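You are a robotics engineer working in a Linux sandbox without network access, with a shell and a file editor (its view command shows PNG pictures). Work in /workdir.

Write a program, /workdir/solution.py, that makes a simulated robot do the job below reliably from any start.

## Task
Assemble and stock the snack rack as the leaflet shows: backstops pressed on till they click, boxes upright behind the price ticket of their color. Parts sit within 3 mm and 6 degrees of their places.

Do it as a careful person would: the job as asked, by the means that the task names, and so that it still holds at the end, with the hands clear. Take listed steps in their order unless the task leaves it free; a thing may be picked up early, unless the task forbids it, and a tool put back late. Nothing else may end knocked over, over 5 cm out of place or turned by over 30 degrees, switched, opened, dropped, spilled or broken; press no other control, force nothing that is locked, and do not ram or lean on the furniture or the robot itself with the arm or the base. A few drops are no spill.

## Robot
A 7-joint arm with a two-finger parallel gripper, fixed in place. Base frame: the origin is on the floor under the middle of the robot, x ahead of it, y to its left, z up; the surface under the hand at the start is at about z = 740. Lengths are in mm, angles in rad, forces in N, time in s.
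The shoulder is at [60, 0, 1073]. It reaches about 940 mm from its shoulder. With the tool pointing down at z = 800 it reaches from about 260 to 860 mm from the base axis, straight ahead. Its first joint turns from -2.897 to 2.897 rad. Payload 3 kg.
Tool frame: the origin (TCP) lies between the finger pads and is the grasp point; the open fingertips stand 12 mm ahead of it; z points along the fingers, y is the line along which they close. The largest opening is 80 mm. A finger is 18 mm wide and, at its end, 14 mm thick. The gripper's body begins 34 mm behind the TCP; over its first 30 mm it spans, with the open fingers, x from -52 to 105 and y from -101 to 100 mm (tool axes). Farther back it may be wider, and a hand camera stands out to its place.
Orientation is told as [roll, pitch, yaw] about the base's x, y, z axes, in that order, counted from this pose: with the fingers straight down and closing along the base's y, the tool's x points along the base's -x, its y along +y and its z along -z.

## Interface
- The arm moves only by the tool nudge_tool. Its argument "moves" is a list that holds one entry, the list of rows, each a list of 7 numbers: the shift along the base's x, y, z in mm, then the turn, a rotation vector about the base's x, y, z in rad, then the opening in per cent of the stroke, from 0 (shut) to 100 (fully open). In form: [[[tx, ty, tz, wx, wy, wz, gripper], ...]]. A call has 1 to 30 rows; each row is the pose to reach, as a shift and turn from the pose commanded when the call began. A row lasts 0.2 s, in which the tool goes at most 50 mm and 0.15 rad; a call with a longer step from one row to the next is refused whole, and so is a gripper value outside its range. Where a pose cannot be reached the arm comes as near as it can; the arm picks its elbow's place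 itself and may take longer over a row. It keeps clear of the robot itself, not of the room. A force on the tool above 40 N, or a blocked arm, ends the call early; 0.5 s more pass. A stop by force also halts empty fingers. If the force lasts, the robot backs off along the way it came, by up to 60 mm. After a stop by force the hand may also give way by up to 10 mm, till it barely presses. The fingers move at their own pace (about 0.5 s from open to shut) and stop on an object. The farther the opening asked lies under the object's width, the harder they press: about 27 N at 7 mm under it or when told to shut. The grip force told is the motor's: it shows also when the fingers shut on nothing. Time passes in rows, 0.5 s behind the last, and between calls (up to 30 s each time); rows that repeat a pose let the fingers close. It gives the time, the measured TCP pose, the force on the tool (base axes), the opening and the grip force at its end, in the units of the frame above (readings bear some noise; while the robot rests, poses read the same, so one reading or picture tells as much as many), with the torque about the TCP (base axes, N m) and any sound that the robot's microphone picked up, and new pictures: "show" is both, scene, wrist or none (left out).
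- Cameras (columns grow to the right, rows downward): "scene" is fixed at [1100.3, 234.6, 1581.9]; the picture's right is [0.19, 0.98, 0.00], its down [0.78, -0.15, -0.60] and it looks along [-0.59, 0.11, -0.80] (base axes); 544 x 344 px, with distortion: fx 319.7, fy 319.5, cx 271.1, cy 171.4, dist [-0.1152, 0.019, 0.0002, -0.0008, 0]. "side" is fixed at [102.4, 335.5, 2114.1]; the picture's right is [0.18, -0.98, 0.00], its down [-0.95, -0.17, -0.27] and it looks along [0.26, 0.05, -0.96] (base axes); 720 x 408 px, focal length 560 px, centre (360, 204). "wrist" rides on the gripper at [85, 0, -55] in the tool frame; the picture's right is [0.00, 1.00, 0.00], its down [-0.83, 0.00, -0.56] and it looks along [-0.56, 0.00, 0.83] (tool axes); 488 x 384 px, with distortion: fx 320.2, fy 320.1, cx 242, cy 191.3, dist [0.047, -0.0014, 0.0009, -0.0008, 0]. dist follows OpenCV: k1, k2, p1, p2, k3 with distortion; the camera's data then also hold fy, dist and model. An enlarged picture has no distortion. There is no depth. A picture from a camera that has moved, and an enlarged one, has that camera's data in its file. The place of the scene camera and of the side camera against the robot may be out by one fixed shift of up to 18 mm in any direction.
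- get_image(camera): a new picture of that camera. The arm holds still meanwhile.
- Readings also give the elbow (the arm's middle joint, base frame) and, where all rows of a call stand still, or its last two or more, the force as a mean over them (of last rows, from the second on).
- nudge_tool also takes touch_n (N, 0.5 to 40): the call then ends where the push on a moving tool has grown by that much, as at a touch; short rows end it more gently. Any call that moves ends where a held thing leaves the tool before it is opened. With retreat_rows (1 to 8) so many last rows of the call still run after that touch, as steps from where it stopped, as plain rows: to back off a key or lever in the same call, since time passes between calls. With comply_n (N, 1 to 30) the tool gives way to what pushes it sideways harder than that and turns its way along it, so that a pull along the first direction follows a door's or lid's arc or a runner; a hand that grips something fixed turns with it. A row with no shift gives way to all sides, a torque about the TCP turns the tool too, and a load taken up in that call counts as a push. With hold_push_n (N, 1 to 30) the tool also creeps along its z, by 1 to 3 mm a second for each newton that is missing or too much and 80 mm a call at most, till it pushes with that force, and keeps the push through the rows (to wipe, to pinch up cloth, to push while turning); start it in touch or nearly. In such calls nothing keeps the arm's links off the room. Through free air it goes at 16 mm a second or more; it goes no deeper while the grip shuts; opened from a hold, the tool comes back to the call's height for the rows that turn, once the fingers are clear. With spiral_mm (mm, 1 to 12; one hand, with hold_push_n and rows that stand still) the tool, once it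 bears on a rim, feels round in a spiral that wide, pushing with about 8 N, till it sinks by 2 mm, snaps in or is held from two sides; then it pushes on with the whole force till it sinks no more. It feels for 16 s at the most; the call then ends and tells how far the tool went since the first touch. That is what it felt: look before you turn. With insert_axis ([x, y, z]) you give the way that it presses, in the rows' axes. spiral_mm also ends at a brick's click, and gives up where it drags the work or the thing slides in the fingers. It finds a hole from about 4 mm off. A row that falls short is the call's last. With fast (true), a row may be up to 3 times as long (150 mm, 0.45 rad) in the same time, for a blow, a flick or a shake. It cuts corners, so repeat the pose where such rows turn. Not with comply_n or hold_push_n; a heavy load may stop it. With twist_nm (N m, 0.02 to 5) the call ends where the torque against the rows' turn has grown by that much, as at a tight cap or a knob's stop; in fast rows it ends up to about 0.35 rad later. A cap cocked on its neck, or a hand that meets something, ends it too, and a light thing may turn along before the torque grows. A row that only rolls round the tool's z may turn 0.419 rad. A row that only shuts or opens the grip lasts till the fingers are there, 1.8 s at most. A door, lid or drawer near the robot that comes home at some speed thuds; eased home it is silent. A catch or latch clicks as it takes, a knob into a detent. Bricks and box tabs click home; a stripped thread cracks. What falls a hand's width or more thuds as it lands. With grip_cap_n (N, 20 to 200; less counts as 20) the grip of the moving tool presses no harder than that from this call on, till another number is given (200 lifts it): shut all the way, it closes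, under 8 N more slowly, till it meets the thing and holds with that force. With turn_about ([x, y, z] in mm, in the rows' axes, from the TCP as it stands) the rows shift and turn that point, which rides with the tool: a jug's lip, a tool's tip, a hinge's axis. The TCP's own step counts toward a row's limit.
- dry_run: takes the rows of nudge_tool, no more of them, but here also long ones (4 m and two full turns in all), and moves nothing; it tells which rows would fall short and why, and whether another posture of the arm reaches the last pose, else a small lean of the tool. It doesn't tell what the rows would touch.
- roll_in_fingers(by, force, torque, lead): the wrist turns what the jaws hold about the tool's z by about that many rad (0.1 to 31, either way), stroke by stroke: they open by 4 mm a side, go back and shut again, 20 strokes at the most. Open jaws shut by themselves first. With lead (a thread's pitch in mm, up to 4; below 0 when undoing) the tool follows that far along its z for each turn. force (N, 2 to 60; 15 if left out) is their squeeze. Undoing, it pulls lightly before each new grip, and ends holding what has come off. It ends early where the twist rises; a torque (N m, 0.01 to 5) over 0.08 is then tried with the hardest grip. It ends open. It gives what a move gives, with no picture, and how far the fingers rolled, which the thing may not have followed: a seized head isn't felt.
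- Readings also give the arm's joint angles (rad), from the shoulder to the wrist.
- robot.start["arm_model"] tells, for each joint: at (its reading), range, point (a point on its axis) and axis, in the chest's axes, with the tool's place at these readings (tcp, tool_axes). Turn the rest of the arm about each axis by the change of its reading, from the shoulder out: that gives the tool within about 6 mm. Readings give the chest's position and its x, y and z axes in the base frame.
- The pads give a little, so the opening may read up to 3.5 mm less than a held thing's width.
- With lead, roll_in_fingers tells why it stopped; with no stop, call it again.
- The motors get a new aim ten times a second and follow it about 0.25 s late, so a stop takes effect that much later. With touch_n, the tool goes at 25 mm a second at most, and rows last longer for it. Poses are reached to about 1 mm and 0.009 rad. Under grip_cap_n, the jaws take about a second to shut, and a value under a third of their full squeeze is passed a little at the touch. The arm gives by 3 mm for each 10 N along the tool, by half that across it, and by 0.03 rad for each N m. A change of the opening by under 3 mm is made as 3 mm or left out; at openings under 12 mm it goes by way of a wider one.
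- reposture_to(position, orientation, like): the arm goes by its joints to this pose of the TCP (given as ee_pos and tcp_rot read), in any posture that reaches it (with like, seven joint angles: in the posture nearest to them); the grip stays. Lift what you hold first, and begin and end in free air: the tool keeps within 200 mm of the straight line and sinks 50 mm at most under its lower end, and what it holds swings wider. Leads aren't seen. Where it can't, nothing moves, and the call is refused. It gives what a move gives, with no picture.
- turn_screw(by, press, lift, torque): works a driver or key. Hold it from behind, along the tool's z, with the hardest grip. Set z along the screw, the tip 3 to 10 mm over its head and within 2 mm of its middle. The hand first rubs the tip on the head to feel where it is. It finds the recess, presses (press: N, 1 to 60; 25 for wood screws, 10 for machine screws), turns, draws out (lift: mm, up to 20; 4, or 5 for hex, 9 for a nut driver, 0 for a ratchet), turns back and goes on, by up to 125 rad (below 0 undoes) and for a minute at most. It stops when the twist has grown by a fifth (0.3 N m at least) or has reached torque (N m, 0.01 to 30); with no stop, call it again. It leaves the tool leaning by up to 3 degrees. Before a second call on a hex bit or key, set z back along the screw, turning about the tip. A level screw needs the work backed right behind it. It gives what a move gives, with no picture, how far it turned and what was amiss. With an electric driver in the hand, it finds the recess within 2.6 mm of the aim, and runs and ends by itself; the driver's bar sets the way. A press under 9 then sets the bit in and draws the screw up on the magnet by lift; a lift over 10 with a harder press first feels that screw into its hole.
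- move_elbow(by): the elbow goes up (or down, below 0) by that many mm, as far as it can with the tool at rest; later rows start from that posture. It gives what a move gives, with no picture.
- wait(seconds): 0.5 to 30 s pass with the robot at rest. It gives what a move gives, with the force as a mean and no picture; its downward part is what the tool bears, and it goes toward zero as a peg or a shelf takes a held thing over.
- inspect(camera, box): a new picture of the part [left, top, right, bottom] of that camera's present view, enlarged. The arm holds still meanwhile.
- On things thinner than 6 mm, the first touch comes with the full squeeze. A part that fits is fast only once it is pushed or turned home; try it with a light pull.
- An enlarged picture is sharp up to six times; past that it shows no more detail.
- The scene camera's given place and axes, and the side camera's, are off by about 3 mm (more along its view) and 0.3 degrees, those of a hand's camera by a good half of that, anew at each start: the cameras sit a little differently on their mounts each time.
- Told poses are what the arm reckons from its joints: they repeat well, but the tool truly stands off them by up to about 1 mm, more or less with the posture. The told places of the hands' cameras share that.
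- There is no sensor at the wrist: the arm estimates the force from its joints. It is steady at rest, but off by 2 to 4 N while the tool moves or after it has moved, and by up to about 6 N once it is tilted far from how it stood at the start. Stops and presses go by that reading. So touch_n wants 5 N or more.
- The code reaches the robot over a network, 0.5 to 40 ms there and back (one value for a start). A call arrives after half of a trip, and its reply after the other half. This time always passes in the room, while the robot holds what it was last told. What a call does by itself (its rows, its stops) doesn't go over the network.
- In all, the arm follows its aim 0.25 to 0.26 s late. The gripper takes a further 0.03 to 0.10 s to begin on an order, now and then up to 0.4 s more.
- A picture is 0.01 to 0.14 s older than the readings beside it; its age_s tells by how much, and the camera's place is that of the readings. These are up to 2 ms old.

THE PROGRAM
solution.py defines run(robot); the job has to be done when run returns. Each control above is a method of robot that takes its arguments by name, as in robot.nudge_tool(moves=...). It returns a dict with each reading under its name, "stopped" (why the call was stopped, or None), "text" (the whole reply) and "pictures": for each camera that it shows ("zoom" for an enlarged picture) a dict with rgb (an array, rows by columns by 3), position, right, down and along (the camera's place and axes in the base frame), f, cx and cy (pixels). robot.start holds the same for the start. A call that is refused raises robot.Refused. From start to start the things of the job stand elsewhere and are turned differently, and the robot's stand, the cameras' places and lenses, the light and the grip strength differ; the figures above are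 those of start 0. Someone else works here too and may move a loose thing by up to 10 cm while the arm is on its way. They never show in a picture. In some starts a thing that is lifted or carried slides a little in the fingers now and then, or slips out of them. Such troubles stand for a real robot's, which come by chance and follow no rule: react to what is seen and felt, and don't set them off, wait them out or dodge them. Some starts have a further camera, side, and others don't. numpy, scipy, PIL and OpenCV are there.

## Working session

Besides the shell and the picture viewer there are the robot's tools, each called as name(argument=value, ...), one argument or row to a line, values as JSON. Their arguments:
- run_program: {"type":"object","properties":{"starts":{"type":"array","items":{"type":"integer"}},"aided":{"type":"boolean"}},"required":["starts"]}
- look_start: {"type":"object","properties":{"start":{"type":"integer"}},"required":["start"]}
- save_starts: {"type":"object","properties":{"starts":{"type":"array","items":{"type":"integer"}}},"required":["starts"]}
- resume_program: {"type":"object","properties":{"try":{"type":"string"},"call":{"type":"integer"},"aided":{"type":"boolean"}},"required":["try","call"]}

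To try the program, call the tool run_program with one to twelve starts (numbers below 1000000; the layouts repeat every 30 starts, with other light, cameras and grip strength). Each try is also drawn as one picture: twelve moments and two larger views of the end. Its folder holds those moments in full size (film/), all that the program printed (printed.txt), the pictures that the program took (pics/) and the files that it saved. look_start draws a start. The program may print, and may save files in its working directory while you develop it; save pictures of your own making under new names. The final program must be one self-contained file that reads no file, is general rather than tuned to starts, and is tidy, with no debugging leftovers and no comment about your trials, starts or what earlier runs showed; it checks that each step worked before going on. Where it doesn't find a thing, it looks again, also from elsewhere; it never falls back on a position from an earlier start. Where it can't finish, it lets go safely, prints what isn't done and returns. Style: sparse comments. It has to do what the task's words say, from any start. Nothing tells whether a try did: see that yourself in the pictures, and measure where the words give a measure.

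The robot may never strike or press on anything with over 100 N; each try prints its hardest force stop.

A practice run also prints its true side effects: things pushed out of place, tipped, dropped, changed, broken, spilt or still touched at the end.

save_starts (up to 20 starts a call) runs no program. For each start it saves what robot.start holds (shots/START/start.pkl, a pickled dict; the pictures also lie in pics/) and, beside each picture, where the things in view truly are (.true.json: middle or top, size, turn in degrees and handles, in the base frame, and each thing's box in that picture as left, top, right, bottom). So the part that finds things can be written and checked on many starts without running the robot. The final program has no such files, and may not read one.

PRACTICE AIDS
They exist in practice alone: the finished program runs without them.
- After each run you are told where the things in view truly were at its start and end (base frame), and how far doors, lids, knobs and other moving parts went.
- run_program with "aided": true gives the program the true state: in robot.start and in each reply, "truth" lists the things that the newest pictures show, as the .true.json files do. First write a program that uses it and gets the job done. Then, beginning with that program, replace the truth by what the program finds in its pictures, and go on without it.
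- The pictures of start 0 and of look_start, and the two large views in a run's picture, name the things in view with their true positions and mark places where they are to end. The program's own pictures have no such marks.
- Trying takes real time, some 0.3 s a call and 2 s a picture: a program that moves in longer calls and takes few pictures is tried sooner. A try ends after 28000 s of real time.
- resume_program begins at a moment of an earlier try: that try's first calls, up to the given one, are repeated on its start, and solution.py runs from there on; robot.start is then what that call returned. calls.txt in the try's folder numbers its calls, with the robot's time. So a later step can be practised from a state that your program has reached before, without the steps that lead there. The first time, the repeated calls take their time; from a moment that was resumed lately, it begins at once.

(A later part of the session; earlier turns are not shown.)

```bash
cd /workdir; wc -l dev/p*.py; cat dev/mk.sh; cat dev/p1.py
```

```text
  404 dev/p1.py
   50 dev/p2.py
   58 dev/p2b.py
  153 dev/p3.py
  690 dev/p4.py
  494 dev/p4_before_recovery.py
 1849 total
#!/bin/bash
cd /workdir/dev
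if [ "$1" = final ]; then cat p1.py p2.py p2b.py p3.py p4.py | grep -v '# DBG' > ../solution.py; else cat p1.py p2.py p2b.py p3.py p4.py dbg.py > ../solution.py; fi
python3 -c "import ast;ast.parse(open('../solution.py').read())"; wc -l ../solution.py
"""Assembles and stocks the snack rack, guided by edge models fitted to the hand camera's pictures."""
import functools
import itertools

import cv2
import numpy as np
from scipy.spatial.transform import Rotation

X, Y, Z = np.eye(3)
LEVEL = X + Y


# ---------------------------------------------------------------- geometry

def rot(vector):
    return cv2.Rodrigues(np.asarray(vector, float))[0]


def rotvec(matrix):
    return Rotation.from_matrix(matrix).as_rotvec()


def norm(v):
    return np.linalg.norm(v, axis=-1)


def unit(v):
    return v / np.maximum(norm(v), 1e-9)[..., None]


def wrap(angle):
    return (angle + np.pi) % (2 * np.pi) - np.pi


class Pose:
    def __init__(self, p=(0, 0, 0), R=np.eye(3)):
        self.p, self.R = np.array(p, float), R

    def __call__(self, points):
        return np.asarray(points, float) @ self.R.T + self.p

    def __matmul__(self, other):
        return Pose(self(other.p), self.R @ other.R)

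    def inv(self):
        return Pose(-self.p @ self.R, self.R.T)

    def shifted(self, d):
        return Pose(self.p + d, self.R)

    def nudged(self, step):
        """Shifted and turned about its own origin, along the outer axes."""
        return Pose(self.p + step[:3], rot(step[3:]) @ self.R)

    @property
    def yaw(self):
        return np.arctan2(self.R[1, 0], self.R[0, 0])


SIGNS = np.array(list(itertools.product((-1, 1), repeat=3)), float)


def corners(middle, size):
    return np.array(middle, float) + SIGNS * size / 2


class Shape:
    """Six-sided solids that hide things, and short pieces of edge to look for."""

    def __init__(self, piece=6, colour=None, creases=True):
        self.piece, self.colour, self.creases = piece, colour, creases
        self.solids = np.zeros((0, 6, 4))
        self.corners = np.zeros((0, 3))
        # Per piece: middle, half length, both faces' normals, way to its brighter side.
        self.edges = np.zeros((0, 5, 3))
        self.radii = np.zeros(0)

    @property
    def outer(self):
        pieces = np.flatnonzero((self.edges[:, 2] != self.edges[:, 3]).any(1))
        return pieces[::1 + len(pieces) // 100]

    def line(self, a, b, n1, n2, bright=(0, 0, 0), radius=0):
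        a, b = np.array(a, float), np.array(b, float)
        n = max(1, round(norm(b - a) / self.piece))
        rows = [(a + (b - a) * (i + .5) / n, (b - a) * .42 / n, n1, n2, bright) for i in range(n)]
        self.edges = np.concatenate([self.edges, rows])
        self.radii = np.concatenate([self.radii, [radius] * n])
        return self

    def solid(self, points, radius=0, edges=lambda a, b: True):
        planes = {}
        for axis, side in itertools.product(range(3), (-1, 1)):
            face = points[SIGNS[:, axis] == side]
            n = unit(np.cross(face[3] - face[0], face[2] - face[1]))
            n *= np.sign(n @ (face.mean(0) - points.mean(0)))
            planes[axis, side] = np.append(n, n @ face.mean(0) - radius)
        self.solids = np.concatenate([self.solids, [list(planes.values())]])
        self.corners = np.concatenate([self.corners, points])
        for i, j in itertools.combinations(range(8), 2):
            shared = np.flatnonzero(SIGNS[i] == SIGNS[j])
            if len(shared) == 2 and edges and edges(points[i], points[j]):
                n1, n2 = (planes[axis, SIGNS[i, axis]][:3] for axis in shared)
                self.line(points[i] - radius * SIGNS[i], points[j] - radius * SIGNS[j], n1, n2, radius=radius)
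        return self

    def slot(self, x, y, floor, top, width, depth, rim):
        """A slot's housing; its rim is brighter than what lies on either side of it."""
        self.solid(corners((x, y, (floor + top) / 2), (width, depth, top - floor)), edges=None)
        for out, along in ((X, Y), (-X, Y), (Y, X), (-Y, X)):
            for inset, bright in ((0, -out), (rim, out)):
                half = np.array([width / 2 - inset, depth / 2 - inset, 0])
                middle = np.array([x, y, top]) + out * half
                self.line(middle - along * half, middle + along * half, Z, Z, bright)
        return self


# ---------------------------------------------------------------- fitting models to pictures

# Middle hue, its width and the least saturation.
HUES = {"red": (358, 13, .4), "green": (125, 50, .25), "blue": (234, 20, .38), "yellow": (48, 12, .66)}


class View:
    def __init__(self, picture, tool=None, opening=0.0):
        self.rgb = picture["rgb"]
        self.tool, self.opening = tool, opening
        axes = np.array([picture[k] for k in ("right", "down", "along")]).T
        self.told = Pose(picture["position"], rot(rotvec(axes)))
        self.camera = self.told
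        self.focal = np.array([picture["f"], picture.get("fy", picture["f"])])
        self.centre = np.array([picture["cx"], picture["cy"]]) - .5
        self.dist = np.array(picture.get("dist", np.zeros(5)), float)
        self.size = np.array(self.rgb.shape[1::-1])
        self.tint = functools.cache(self.tint)
        self.tone = cv2.GaussianBlur(np.log(self.rgb.astype(np.float32) + 25), (0, 0), .7)

    def tint(self, colour):
        """How far each pixel has the colour, from 0 to 1."""
        smooth = cv2.GaussianBlur(self.rgb.astype(np.float32) / 255, (0, 0), .7)
        hue, saturation, value = cv2.split(cv2.cvtColor(smooth, cv2.COLOR_RGB2HSV))
        value = value / np.median(value)
        if colour in HUES:
            middle, width, least = HUES[colour]
            terms = (width - abs((hue - middle + 180) % 360 - 180)) / 4, (saturation - least) / .12
        elif colour == "white":
            terms = (.35 - saturation) / .2, (value * (1 - saturation) - 1.05) / 1.1
        elif colour == "black":
            terms = (.5 - value) / .3, 1
        else:
            terms = (.26 - saturation) / .15, (1.15 - value) / .2
        return np.clip(np.minimum(*terms) + .5, 0, 1)

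    def project(self, points):
        local = (points - self.camera.p) @ self.camera.R
        depth = np.maximum(local[..., 2], 1)
        x, y = np.clip(local[..., 0] / depth, -1.5, 1.5), np.clip(local[..., 1] / depth, -1.5, 1.5)
        k1, k2, p1, p2, k3 = self.dist
        r = x * x + y * y
        gain = 1 + r * (k1 + r * (k2 + r * k3))
        bent = (x * gain + 2 * p1 * x * y + p2 * (r + 2 * x * x), y * gain + p1 * (r + 2 * y * y) + 2 * p2 * x * y)
        return np.stack(bent, -1) * self.focal + self.centre

    def on_level(self, pixels, z):
        flat = ((np.reshape(pixels, (-1, 1, 2)) - self.centre) / self.focal).astype(float)
        flat = cv2.undistortPoints(flat, np.eye(3), self.dist)[:, 0]
        rays = np.column_stack([flat, np.ones(len(flat))]) @ self.camera.R.T
        return self.camera.p + rays * ((z - self.camera.p[2]) / np.minimum(rays[:, 2:], -1e-3))

    def inside(self, pixels, margin=3):
        return ((pixels > margin) & (pixels < self.size - 1 - margin)).all(-1)

    def share(self, colour, points, others):
        """How much of the colour those of the points show that are in view."""
        pixels = self.project(points)
        seen = self.inside(pixels) & ~self.hidden(points, others)
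        return sample(self.tint(colour), pixels) @ seen / max(seen.sum(), 1)

    def without(self, tint, bodies):
        """The tint, blanked where those of the bodies show that have a colour of their own."""
        tint = tint.copy()
        for shape, pose in bodies:
            for points in pose(shape.corners).reshape(-1, 8, 3) if shape.colour else []:
                cv2.fillConvexPoly(tint, cv2.convexHull(np.int32(self.project(points).round())), 0)
        return tint

    def hidden(self, points, bodies):
        """Which points lie behind any of the bodies, given as (shape, pose)."""
        result = np.zeros(len(points), bool)
        for shape, pose in bodies:
            local, eye = pose.inv()(points), pose.inv()(self.camera.p)
            normals = shape.solids[..., :3]
            room = shape.solids[..., 3:] - normals @ local.T
            pace = normals @ unit(eye - local).T
            reach = room / np.where(abs(pace) < 1e-9, 1e-9, pace)
            enter = np.where(pace <= -1e-9, reach, .8).max(1, initial=.8)
            leave = np.where(pace > -1e-9, reach, np.inf).min(1)
            result |= ((enter < leave - .1) & (enter < norm(eye - local))).any(0)
        return result


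def sample(image, pixels):
    grid = pixels.reshape(len(pixels), -1, 2).astype(np.float32)
    values = cv2.remap(image, grid, None, cv2.INTER_LINEAR, borderMode=cv2.BORDER_REPLICATE)
    return values.reshape(pixels.shape[:-1] + image.shape[2:])


class Outline:
    """The pieces of a shape's edges that a view shows, and the picture's edges beside them."""

    def __init__(self, view, shape, pose, others=()):
        middle, half, n1, n2, bright = shape.edges.transpose(1, 0, 2)
        to_eye = unit(pose.inv()(view.camera.p) - middle)
        front1, front2 = (to_eye * n1).sum(1) > 0, (to_eye * n2).sum(1) > 0
        out = unit(np.cross(half, to_eye))
        out *= np.sign((out * (n1 + n2)).sum(1))[:, None]
        middle = middle + out * shape.radii[:, None]
        pixels = view.project(pose(middle))
        along = view.project(pose(middle + half)) - pixels
        keep = np.where(shape.creases & (shape.radii < .8), front1 | front2, front1 ^ front2) & (norm(along) > .7)
        keep[keep] = ~view.hidden(pose(middle[keep]), [(shape, pose)])
        keep &= view.inside(pixels)
        keep[keep] = ~view.hidden(pose(middle[keep]), others)
        self.view, self.colour = view, shape.colour
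        self.points, self.pixels, self.along = middle[keep], pixels[keep], along[keep]
        self.across = unit(self.along)[:, ::-1] * (1, -1)
        self.polarity, self.outward = (
            np.sign(np.round(((view.project(pose(self.points + way[keep])) - self.pixels) * self.across).sum(1), 3))
            for way in (bright, out * (front1 ^ front2)[:, None]))

    def search(self, reach):
        """Keeps the four strongest steps of colour within reach (px) of each piece."""
        steps = np.arange(-reach - 1, reach + 1.1, .5)
        if not len(self.points):
            self.offsets = self.strength = np.zeros((0, 4))
            return self
        grid = (self.pixels[:, None, None] + steps[:, None, None] * self.across[:, None, None]
                + np.linspace(-1, 1, 9)[:, None] * self.along[:, None, None])
        profile = sample(self.view.tone, grid).mean(2)
        slope = profile[:, 2:] - profile[:, :-2]
        signed = np.maximum(slope.mean(2) * self.polarity[:, None], 0)
        slope = np.where(self.polarity[:, None] == 0, np.sqrt((slope ** 2).mean(2)), signed)
        left, mid, right = slope[:, :-2], slope[:, 1:-1], slope[:, 2:]
        peaks = np.where((mid >= left) & (mid > right) & (mid > .012), mid, 0)
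        places = steps[2:-2] + .25 * (left - right) / np.minimum(left + right - 2 * mid, -1e-9)
        merits = peaks
        if self.colour:
            tint = sample(self.view.tint(self.colour), grid).mean(2)
            tint = np.pad(tint, ((0, 0), (1, 1)), "edge")
            merits = peaks * (1 + 10 * np.maximum((tint[:, :-6] - tint[:, 6:]) * self.outward[:, None], 0))
        best = np.argsort(-merits, 1)[:, :4]
        peaks, merits, places = (np.take_along_axis(a, best, 1) for a in (peaks, merits, places))
        self.offsets = np.where(peaks > 0, places, 99)
        self.strength = np.minimum(peaks / .04, 1) * np.sqrt(merits / np.maximum(merits[:, :1], 1e-9))
        return self

    def shift(self, pose):
        return ((self.view.project(pose(self.points)) - self.pixels) * self.across).sum(1)

    def match(self, pose, slack):
        """Each piece's miss (px) of its likeliest edge, and the weight of that."""
        misses = self.shift(pose)[:, None] - self.offsets
        weights = self.strength / (1 + (misses / slack) ** 2) ** 2
        best = weights.argmax(1)[:, None]
        return np.take_along_axis(misses, best, 1)[:, 0], np.take_along_axis(weights, best, 1)[:, 0]


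def adjust(sights, spread, reach, start=None):
    """Finds the numbers x, expected within their spread of 0, that lay the models' edges on the pictures'.

    sights(x) lists (view, shape, pose, bodies in the way). Gives x and how well each sight agrees.
    """
    spread = np.array(spread, float)
    x = np.zeros(len(spread)) if start is None else start / spread
    while True:
        outlines = [Outline(*sight).search(reach) for sight in sights(x * spread)]

        def shifts(at):
            return np.concatenate([o.shift(s[2]) for o, s in zip(outlines, sights(at * spread))])

        def matches(slack):
            return [o.match(s[2], slack) for o, s in zip(outlines, sights(x * spread))]

        here = shifts(x)
        slopes = np.array([(shifts(x + .01 * e) - here) / .01 for e in np.eye(len(x))])
        for slack in np.geomspace(reach * .8, reach * .35, 6):
            miss, weight = (np.concatenate(m) for m in zip(*matches(slack)))
            weighted = slopes * weight / slack ** 2
            x = x - np.linalg.solve(weighted @ slopes.T + np.eye(len(x)), weighted @ miss + x)
        if reach <= 3:
            return x * spread, [w.sum() / (len(w) + 3) for _, w in matches(2)]
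        reach = max(3, reach // 2)


def refine(view, shape, pose, spread, others, reach, pivot=(0, 0, 0)):
    """Fits one shape, free by spread (shifts, then turns about the pivot) along its own axes."""
    def placed(x):
        return pose @ Pose(pivot).nudged(x) @ Pose(pivot).inv()

    x, (agreement,) = adjust(lambda x: [(view, shape, placed(x), others)], spread, reach)
    return placed(x), agreement


def scan(view, shape, pose, shifts, others, cost):
    """The pose with that one of the shifts which fits best, when each mm of shift has a cost."""
    def merit(shift):
        guess = pose.shifted(shift)
        return (Outline(view, shape, guess, others).search(4).match(guess, 3)[1] - .45).sum() - cost * norm(shift)

    return pose.shifted(max(shifts, key=merit))


def contrast(view, tint, shape, R, places, gap=1.5):
    """For each place of the shape: how much more of the tint lies just inside its outline than outside."""
    middle, _, n1, n2, _ = (shape.edges[shape.outer] @ R.T).transpose(1, 0, 2)
    points = np.reshape(places, (-1, 1, 3)) + middle
    to_eye = view.camera.p - points
    rim = ((to_eye * n1).sum(2) > 0) ^ ((to_eye * n2).sum(2) > 0)
    inner, outer = view.project(points - (n1 + n2) * 1.2), view.project(points + (n1 + n2) * (gap + 1))
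    rim &= view.inside(outer)
    return ((sample(tint, inner) - sample(tint, outer)) * rim).sum(1) / (rim.sum(1) + .04 * len(middle))


def spot(view, tint, shape, marks, attitudes, radius, count):
    """The likeliest poses of a shape, shifted level from one of the attitudes, with the tint at its marks."""
    near = attitudes[0].p
    step = max(2, 2.5 * norm(near - view.camera.p) / view.focal[0]) + norm(marks[0] - marks[-1]) / 150
    blur = .45 * step * view.focal[0] / norm(near - view.camera.p)
    wide, tint = cv2.dilate(tint, np.ones((5, 5))), cv2.GaussianBlur(tint, (0, 0), blur)
    pixels = np.argwhere(wide[::2, ::2] > .5)[:, ::-1] * 2.
    found = []
    for attitude in attitudes if len(pixels) else []:
        anchor = attitude(marks[0])
        places = view.on_level(pixels, anchor[2]) - anchor + attitude.p
        places = places[norm((places - near)[:, :2]) < radius]
        places = places[np.unique(np.round(places / step) @ (1, 1e4, 0), return_index=True)[1]][:30000]
        if len(places):
            places = places[sample(wide, view.project(places[:, None] + marks @ attitude.R.T)).min(1) > .4]
        if len(places):
            scores = contrast(view, tint, shape, attitude.R, places, step)
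            found += [(scores[i], Pose(places[i], attitude.R)) for i in np.argsort(-scores)[:40]]
    best = []
    for _, pose in sorted(found, key=lambda f: -f[0]):
        if len(best) < count and all(norm(pose(marks) - other(marks)).max() > 4 * step for other in best):
            best.append(pose)
    return best


def find(view, model, attitudes, radius, others, count=1):
    """Separate sightings of a model as (score, pose), the best first."""
    tint, found = view.tint(model.colour), []
    for pose in spot(view, tint, model.patch, model.marks, attitudes, radius, 2 * count + 3):
        pose, _ = refine(view, model.standing, pose, (4, 4, .5, .01, .01, .08), others, 6)
        places = pose(np.outer(np.arange(-30, 31), model.length))
        pose = Pose(places[contrast(view, tint, model.patch, pose.R, places).argmax()], pose.R)
        pose, agreement = refine(view, model.standing, pose, (3, 3, 1, .01, .01, .03), others, 6)
        found.append((agreement * np.sqrt(max(contrast(view, tint, model.patch, pose.R, pose.p)[0], 0)), pose))
    separate = []
    for score, pose in sorted(found, key=lambda f: -f[0]):
        if all(norm(pose.p - other.p) > max(25, .45 * model.size.max()) for _, other in separate):
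            separate.append((score, pose))
    return separate[:count]


def locate(views, kind, attitudes, radius, others):
    """The likeliest (score, pose) of a part that may lie at any tilt, from several views."""
    tints = [view.tint(kind.colour) for view in views]
    hiders = [fingers(view) + others for view in views]
    middle, found = Pose(kind.height / 2 * Z), []

    def outlined(R, places):
        return np.mean([contrast(view, tint, kind.shape, R, places) for view, tint in zip(views, tints)], 0)

    for view, tint in zip(views, tints):
        for pose in spot(view, view.without(tint, others), kind.shape, kind.core, attitudes, radius, 8):
            places = pose.p + np.outer(np.arange(-24, 90, 2), unit(view.camera.p - pose(middle.p)))
            scores = outlined(pose.R, places)
            found.append((scores.max(), Pose(places[scores.argmax()], pose.R)))
    guesses, found = [pose @ middle for _, pose in sorted(found, key=lambda f: -f[0])[:6]], []
    for guess, slide in itertools.product(guesses, (0, -18, 18) if kind.name == "box" else (0,)):
        def placed(x):
            return guess @ Pose(slide * Z).nudged(x) @ middle.inv()

        x, agreements = adjust(lambda x: [(view, kind.shape, placed(x), hider) for view, hider in zip(views, hiders)],
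                               (4, 4, 4, .1, .1, .1), 10)
        pose = placed(x)
        found.append((np.mean(agreements) * min(1, .2 + 2 * outlined(pose.R, pose.p)[0]), pose))
    score, pose = max(found, key=lambda f: f[0])
    # Only its print tells which end of a plain block is the top.
    ends = [pose] + [pose @ middle @ Pose(R=rot(np.pi * kind.length)) @ middle.inv()] * (len(kind.shape.solids) == 1)
    return score, min(ends, key=lambda end: max(view.share(kind.colour, end(kind.print), hider + [(kind.shape, end)])
                                                for view, hider in zip(views, hiders)))


def brink(view, frame):
    """The sharpest step from floor to wood along a frame's y: its strength, and the frame moved onto it."""
    ys, found = np.arange(-120, 120, .5), []
    for turn in np.arange(-.5, .5, .008):
        turned = frame @ Pose(R=rot(turn * Z))
        pixels = view.project(turned(ys[:, None, None] * Y + np.linspace(-110, 110, 23)[:, None] * X))
        warmth = sample(view.tone, pixels) @ (1.3, 0, -1)
        steps = np.median(warmth[6:] - warmth[:-6], 1)
        found.append((steps.max(), turned @ Pose(ys[3 + steps.argmax()] * Y)))
    return max(found, key=lambda f: f[0])
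```

```bash
cd /workdir; cat dev/p2b.py dev/p3.py
```

```text
class Kind:
    """A sort of part, with its origin under its middle. The patch is what shows its colour from above."""

    def __init__(self, name, colour, size, radius=0.0, print_height=.82):
        self.name, self.colour, self.size = name, colour, np.array(size, float)
        self.height, self.plate = size[2], min(size) < 5
        self.length, self.across = (X, Y) if size[0] > size[1] else (Y, X)
        self.shape = self.standing = self.patch = Shape(5, colour, creases=radius < 1)
        self.top, block = self.height * Z, corners(self.height / 2 * Z, size)
        if name == "backstop":
            self.shape.solid(corners((0, 0, 7), (size[0], 23.6, 14)))
            self.shape.solid(corners((0, -9.5, 38), (size[0], 5, 52)), radius, lambda a, b: a[2] + b[2] > 30)
            self.top = self.top - 9.5 * Y
        else:
            self.shape.solid(block, radius)
        self.marks = self.face = self.top - 1.5 * Z + np.outer((0, -.35, .35), self.length * size)
        self.core = self.top * (1, 1, .7) + np.outer((-.42, .42), self.length * size)
        self.print = np.array([(along * self.length + side * self.across + (print_height + up) * Z) * size
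                               for along in np.linspace(-.35, .35, 25) for side in (-.5, .5) for up in (-.04, 0, .04)])
        if self.plate:
            self.face = np.array([along * self.length * size + up * Z for along in np.linspace(-.46, .46, 12)
                                  for up in np.linspace(SLOT_DEPTH + 4, self.height - 4, 4)])
            self.holder = Shape().slot(0, 0, 0, SLOT_DEPTH - .2, size[0] + 6.7, size[1] + 7, 1.4)
            block[::2, 2] = SLOT_DEPTH
            self.standing = Shape(5, colour).solid(block, radius, lambda a, b: a[2] + b[2] > 2 * SLOT_DEPTH)
            self.patch = self.standing if colour == "black" else Shape(3).solid(block, radius)
        elif name == "box":
            self.shape = Shape(5, colour).solid(block * (.99, 1, 1))
            self.patch = Shape(4).solid(corners(self.top - Z, (*size[:2], 2)))

    def toppled(self, place, tilts):
        """Poses at every heading in which it rests on a place, tilted onto its faces or lying on its sides."""
        turns = [tilt * self.length for tilt in tilts] + [np.pi / 2 * self.across] * (not self.plate)
        if self.name == "backstop":
            turns += [-turn for turn in turns] + [1.85 * X, -1.85 * X]
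        step = min(.15, 12 / self.size.max())
        return [Pose(place - (self.shape.corners @ R[2]).min() * Z, rot(yaw * Z)) @ Pose(-R @ self.top / 2 * LEVEL, R)
                for R in map(rot, turns) for yaw in np.arange(0, 2 * np.pi, step)]

    def __str__(self):
        return f"{self.colour} {self.name}"


DIVIDER = Kind("divider", "white", (3.1, 110, 58), .7)
FENCE = Kind("fence", "black", (232.5, 3.8, 52), .7)
BACKSTOP = Kind("backstop", "yellow", (33.5, 24, 64), 1.5)
BOXES = {colour: Kind("box", colour, (56.7, 26.8, 99.6), 0, height) for colour, height in zip(LANES, (.09, .09, .86))}
TICKETS = {colour: Kind("ticket", colour, (49.4, 2.6, 35.4)) for colour in LANES}

# The leaflet's pictures in their order. Within a row the middle box goes first, where the fingers still have room.
LEAFLET = [[(DIVIDER, (x, 17.4)) for x in (-40, 40)],
           [(BACKSTOP, (x, 57)) for x in LANES.values()],
           [(FENCE, (0, -45.6))],
           *([(BOXES[c], (LANES[c], y)) for c in ("green", "red", "blue")] for y in (23, -19.2)),
           [(TICKETS[c], (LANES[c], -73.6)) for c in ("blue", "red", "green")]]
STEPS = sum(LEAFLET, [])


# ---------------------------------------------------------------- the arm

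STROKE = 80
FINGERTIP = 12.5
ARM_SPAN = 698
MOUNT = Pose((85, 0, -55), rot(-.597 * Y) @ rot(np.pi / 2 * Z))
# Points under the hand and its camera, and on a finger from its pad outward.
PALM = np.array([(x, y, -34 if x < 45 else -48) for x in range(-52, 106, 4) for y in range(-100, 101, 4)
                 if x < 45 or abs(y) < 50], float)
FINGER = np.array([(x, y, z) for x in np.linspace(-9, 9, 5) for z in (FINGERTIP, 5, -5, -15, -25)
                   for y in np.linspace(0, 18.2 - .35 * z, 7)])


def hand(yaw, pitch=0.0):
    """Fingers down and the camera facing along yaw; pitch swings the fingertips that way."""
    return rot(yaw * Z) @ rot(-pitch * Y) @ np.diag([-1., 1, -1])


def room(points, bodies):
    """About the least distance from the points to the bodies."""
    return min((shape.solids[..., :3] @ pose.inv()(points).T - shape.solids[..., 3:]).max(1).min()
               for shape, pose in bodies)


class Trouble(Exception):
    pass


class Arm:
    def __init__(self, robot):
        self.robot = robot
        self.shoulder = np.add(robot.start["chest position"], robot.start["arm_model"]["point"][0])
        self.sounds = []
        self.read(robot.start)
        self.aim, self.grip = self.tool, min(self.opening, STROKE)

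    def read(self, reply):
        self.tool = Pose(reply["ee_pos"], Rotation.from_euler("xyz", reply["tcp_rot"]).as_matrix() @ hand(0))
        self.opening, self.squeeze = reply["width"], reply["finger_force"]
        self.force = np.array(reply.get("mean force", reply["wrist_force"]), float)
        for line in reply["text"].splitlines():
            if line.startswith("heard:"):
                self.sounds += line.replace(",", " ").split()[1:]

    @property
    def holding(self):
        return self.opening > self.grip + 1.2 and self.squeeze > 2

    def check_hold(self):
        if not self.holding:
            raise Trouble("it is not in the fingers")

    @property
    def clicked(self):
        return [sound for sound in self.sounds if sound in ("snap", "pop")][-1:] == ["snap"]

    def bearing(self, point):
        return np.arctan2(*(point - self.shoulder)[1::-1])

    def swivel(self, pose):
        """How far a hand that points down is turned from facing away from the shoulder."""
        return wrap(np.arctan2(-pose.R[0, 1], pose.R[1, 1]) - self.bearing(pose.p))

    def stretch(self, pose):
        """The distance from shoulder to wrist that a pose of the tool takes."""
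        wrist = pose((0, 0, -207)) - self.shoulder
        along = wrist @ pose.R[:, 2]
        return np.hypot(along, norm(wrist - along * pose.R[:, 2]) - 88)

    def rows(self, poses):
        return [[*(pose.p - self.aim.p).tolist(), *rotvec(pose.R @ self.aim.R.T).tolist(), 100 * self.grip / STROKE]
                for pose in poses]

    def reaches(self, poses):
        return "would fall short" not in self.robot.dry_run(moves=[self.rows(poses)])["text"]

    def move(self, *poses, grip=None, step=45, rest=0, **options):
        """Goes through the poses in straight lines. Gives why it stopped early, or None."""
        self.grip = self.grip if grip is None else float(np.clip(grip, 0, STROKE))
        path = [self.aim]
        for pose in poses or [self.aim]:
            start = path[-1]
            change = np.append(pose.p - start.p, rotvec(pose.R @ start.R.T))
            count = int(max(norm(change[:3]) / step, norm(change[3:]) / .14)) + 1
            path += [start.nudged(change * (i + 1) / count) for i in range(count)]
        path += path[-1:] * rest
        for first in range(1, len(path), 30):
            start, leg = self.aim, path[first:first + 30]
            reply = self.robot.nudge_tool(moves=[self.rows(leg)], **options)
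            self.read(reply)
            stopped, self.aim = reply["stopped"], leg[-1]
            if stopped and "row's line" in stopped:
                way = unit(leg[-1].p - start.p)
                self.aim = Pose(start.p + way * ((self.tool.p - start.p) @ way), leg[-1].R)
            elif stopped or "out of reach" in reply["text"]:
                stopped, self.aim = stopped or "out of reach", self.tool
            if stopped:
                return stopped
        return None

    def go(self, *poses, **options):
        stopped = self.move(*poses, **options)
        if stopped:
            raise Trouble(stopped.split(";")[0])

    def settle(self, pose, within=.7, turn=.008):
        """Goes to a pose in free air and takes out what the arm misses it by."""
        self.go(pose, step=25)
        for _ in range(3):
            miss = np.append(self.tool.p - pose.p, rotvec(self.tool.R @ pose.R.T))
            if norm(miss[:2]) < within and abs(miss[5]) < turn and norm(miss[3:5]) < .01:
                break
            self.aim = pose.nudged(.65 * miss)
            self.go(pose)

    def feel(self, pose):
        """Goes down to a pose till something holds the tool up. Gives how far over it it ends."""
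        short = np.inf
        for limit in (7, 9, 9, 9, 9):
            before, stopped = short, self.move(pose, step=5, touch_n=limit)
            short = self.tool.p[2] - pose.p[2]
            if not stopped or short < 2.5 or short > before - 1:
                break
        return short

    def set_down(self, pose):
        """Like feel, but creeping over the last millimetres and a little beyond."""
        if self.feel(pose.shifted(4 * Z)) < 2.5:
            self.move(pose.shifted(-4 * Z), step=1.2, touch_n=7)
        return self.tool.p[2] - pose.p[2]

    def ease_in(self, pose):
        """Like feel, but too gently to turn a plate in the fingers, and following a slot's chamfer to the side."""
        heights = [np.inf] * 2
        for _ in range(9):
            stopped = self.move(pose.shifted(-Z), step=.8, touch_n=5.5)
            heights.append(self.tool.p[2] - pose.p[2])
            if not stopped or heights[-1] < 2.5 or heights[-1] > heights[-3] - .5:
                break
            pose = pose.shifted((self.tool.p - pose.p) * LEVEL)
            self.go(pose.shifted((heights[-1] + .5) * Z))
        return heights[-1]

    def viewpoint(self, target, yaw, distance, pitch=0.0):
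        """A pose from which the camera faces the target, looking flatter where the reach asks for it."""
        while True:
            R = hand(yaw, pitch)
            pose = Pose(target - R @ MOUNT(distance * Z), R)
            if self.stretch(pose) < ARM_SPAN or pitch > .5:
                return pose
            pitch += .05
```

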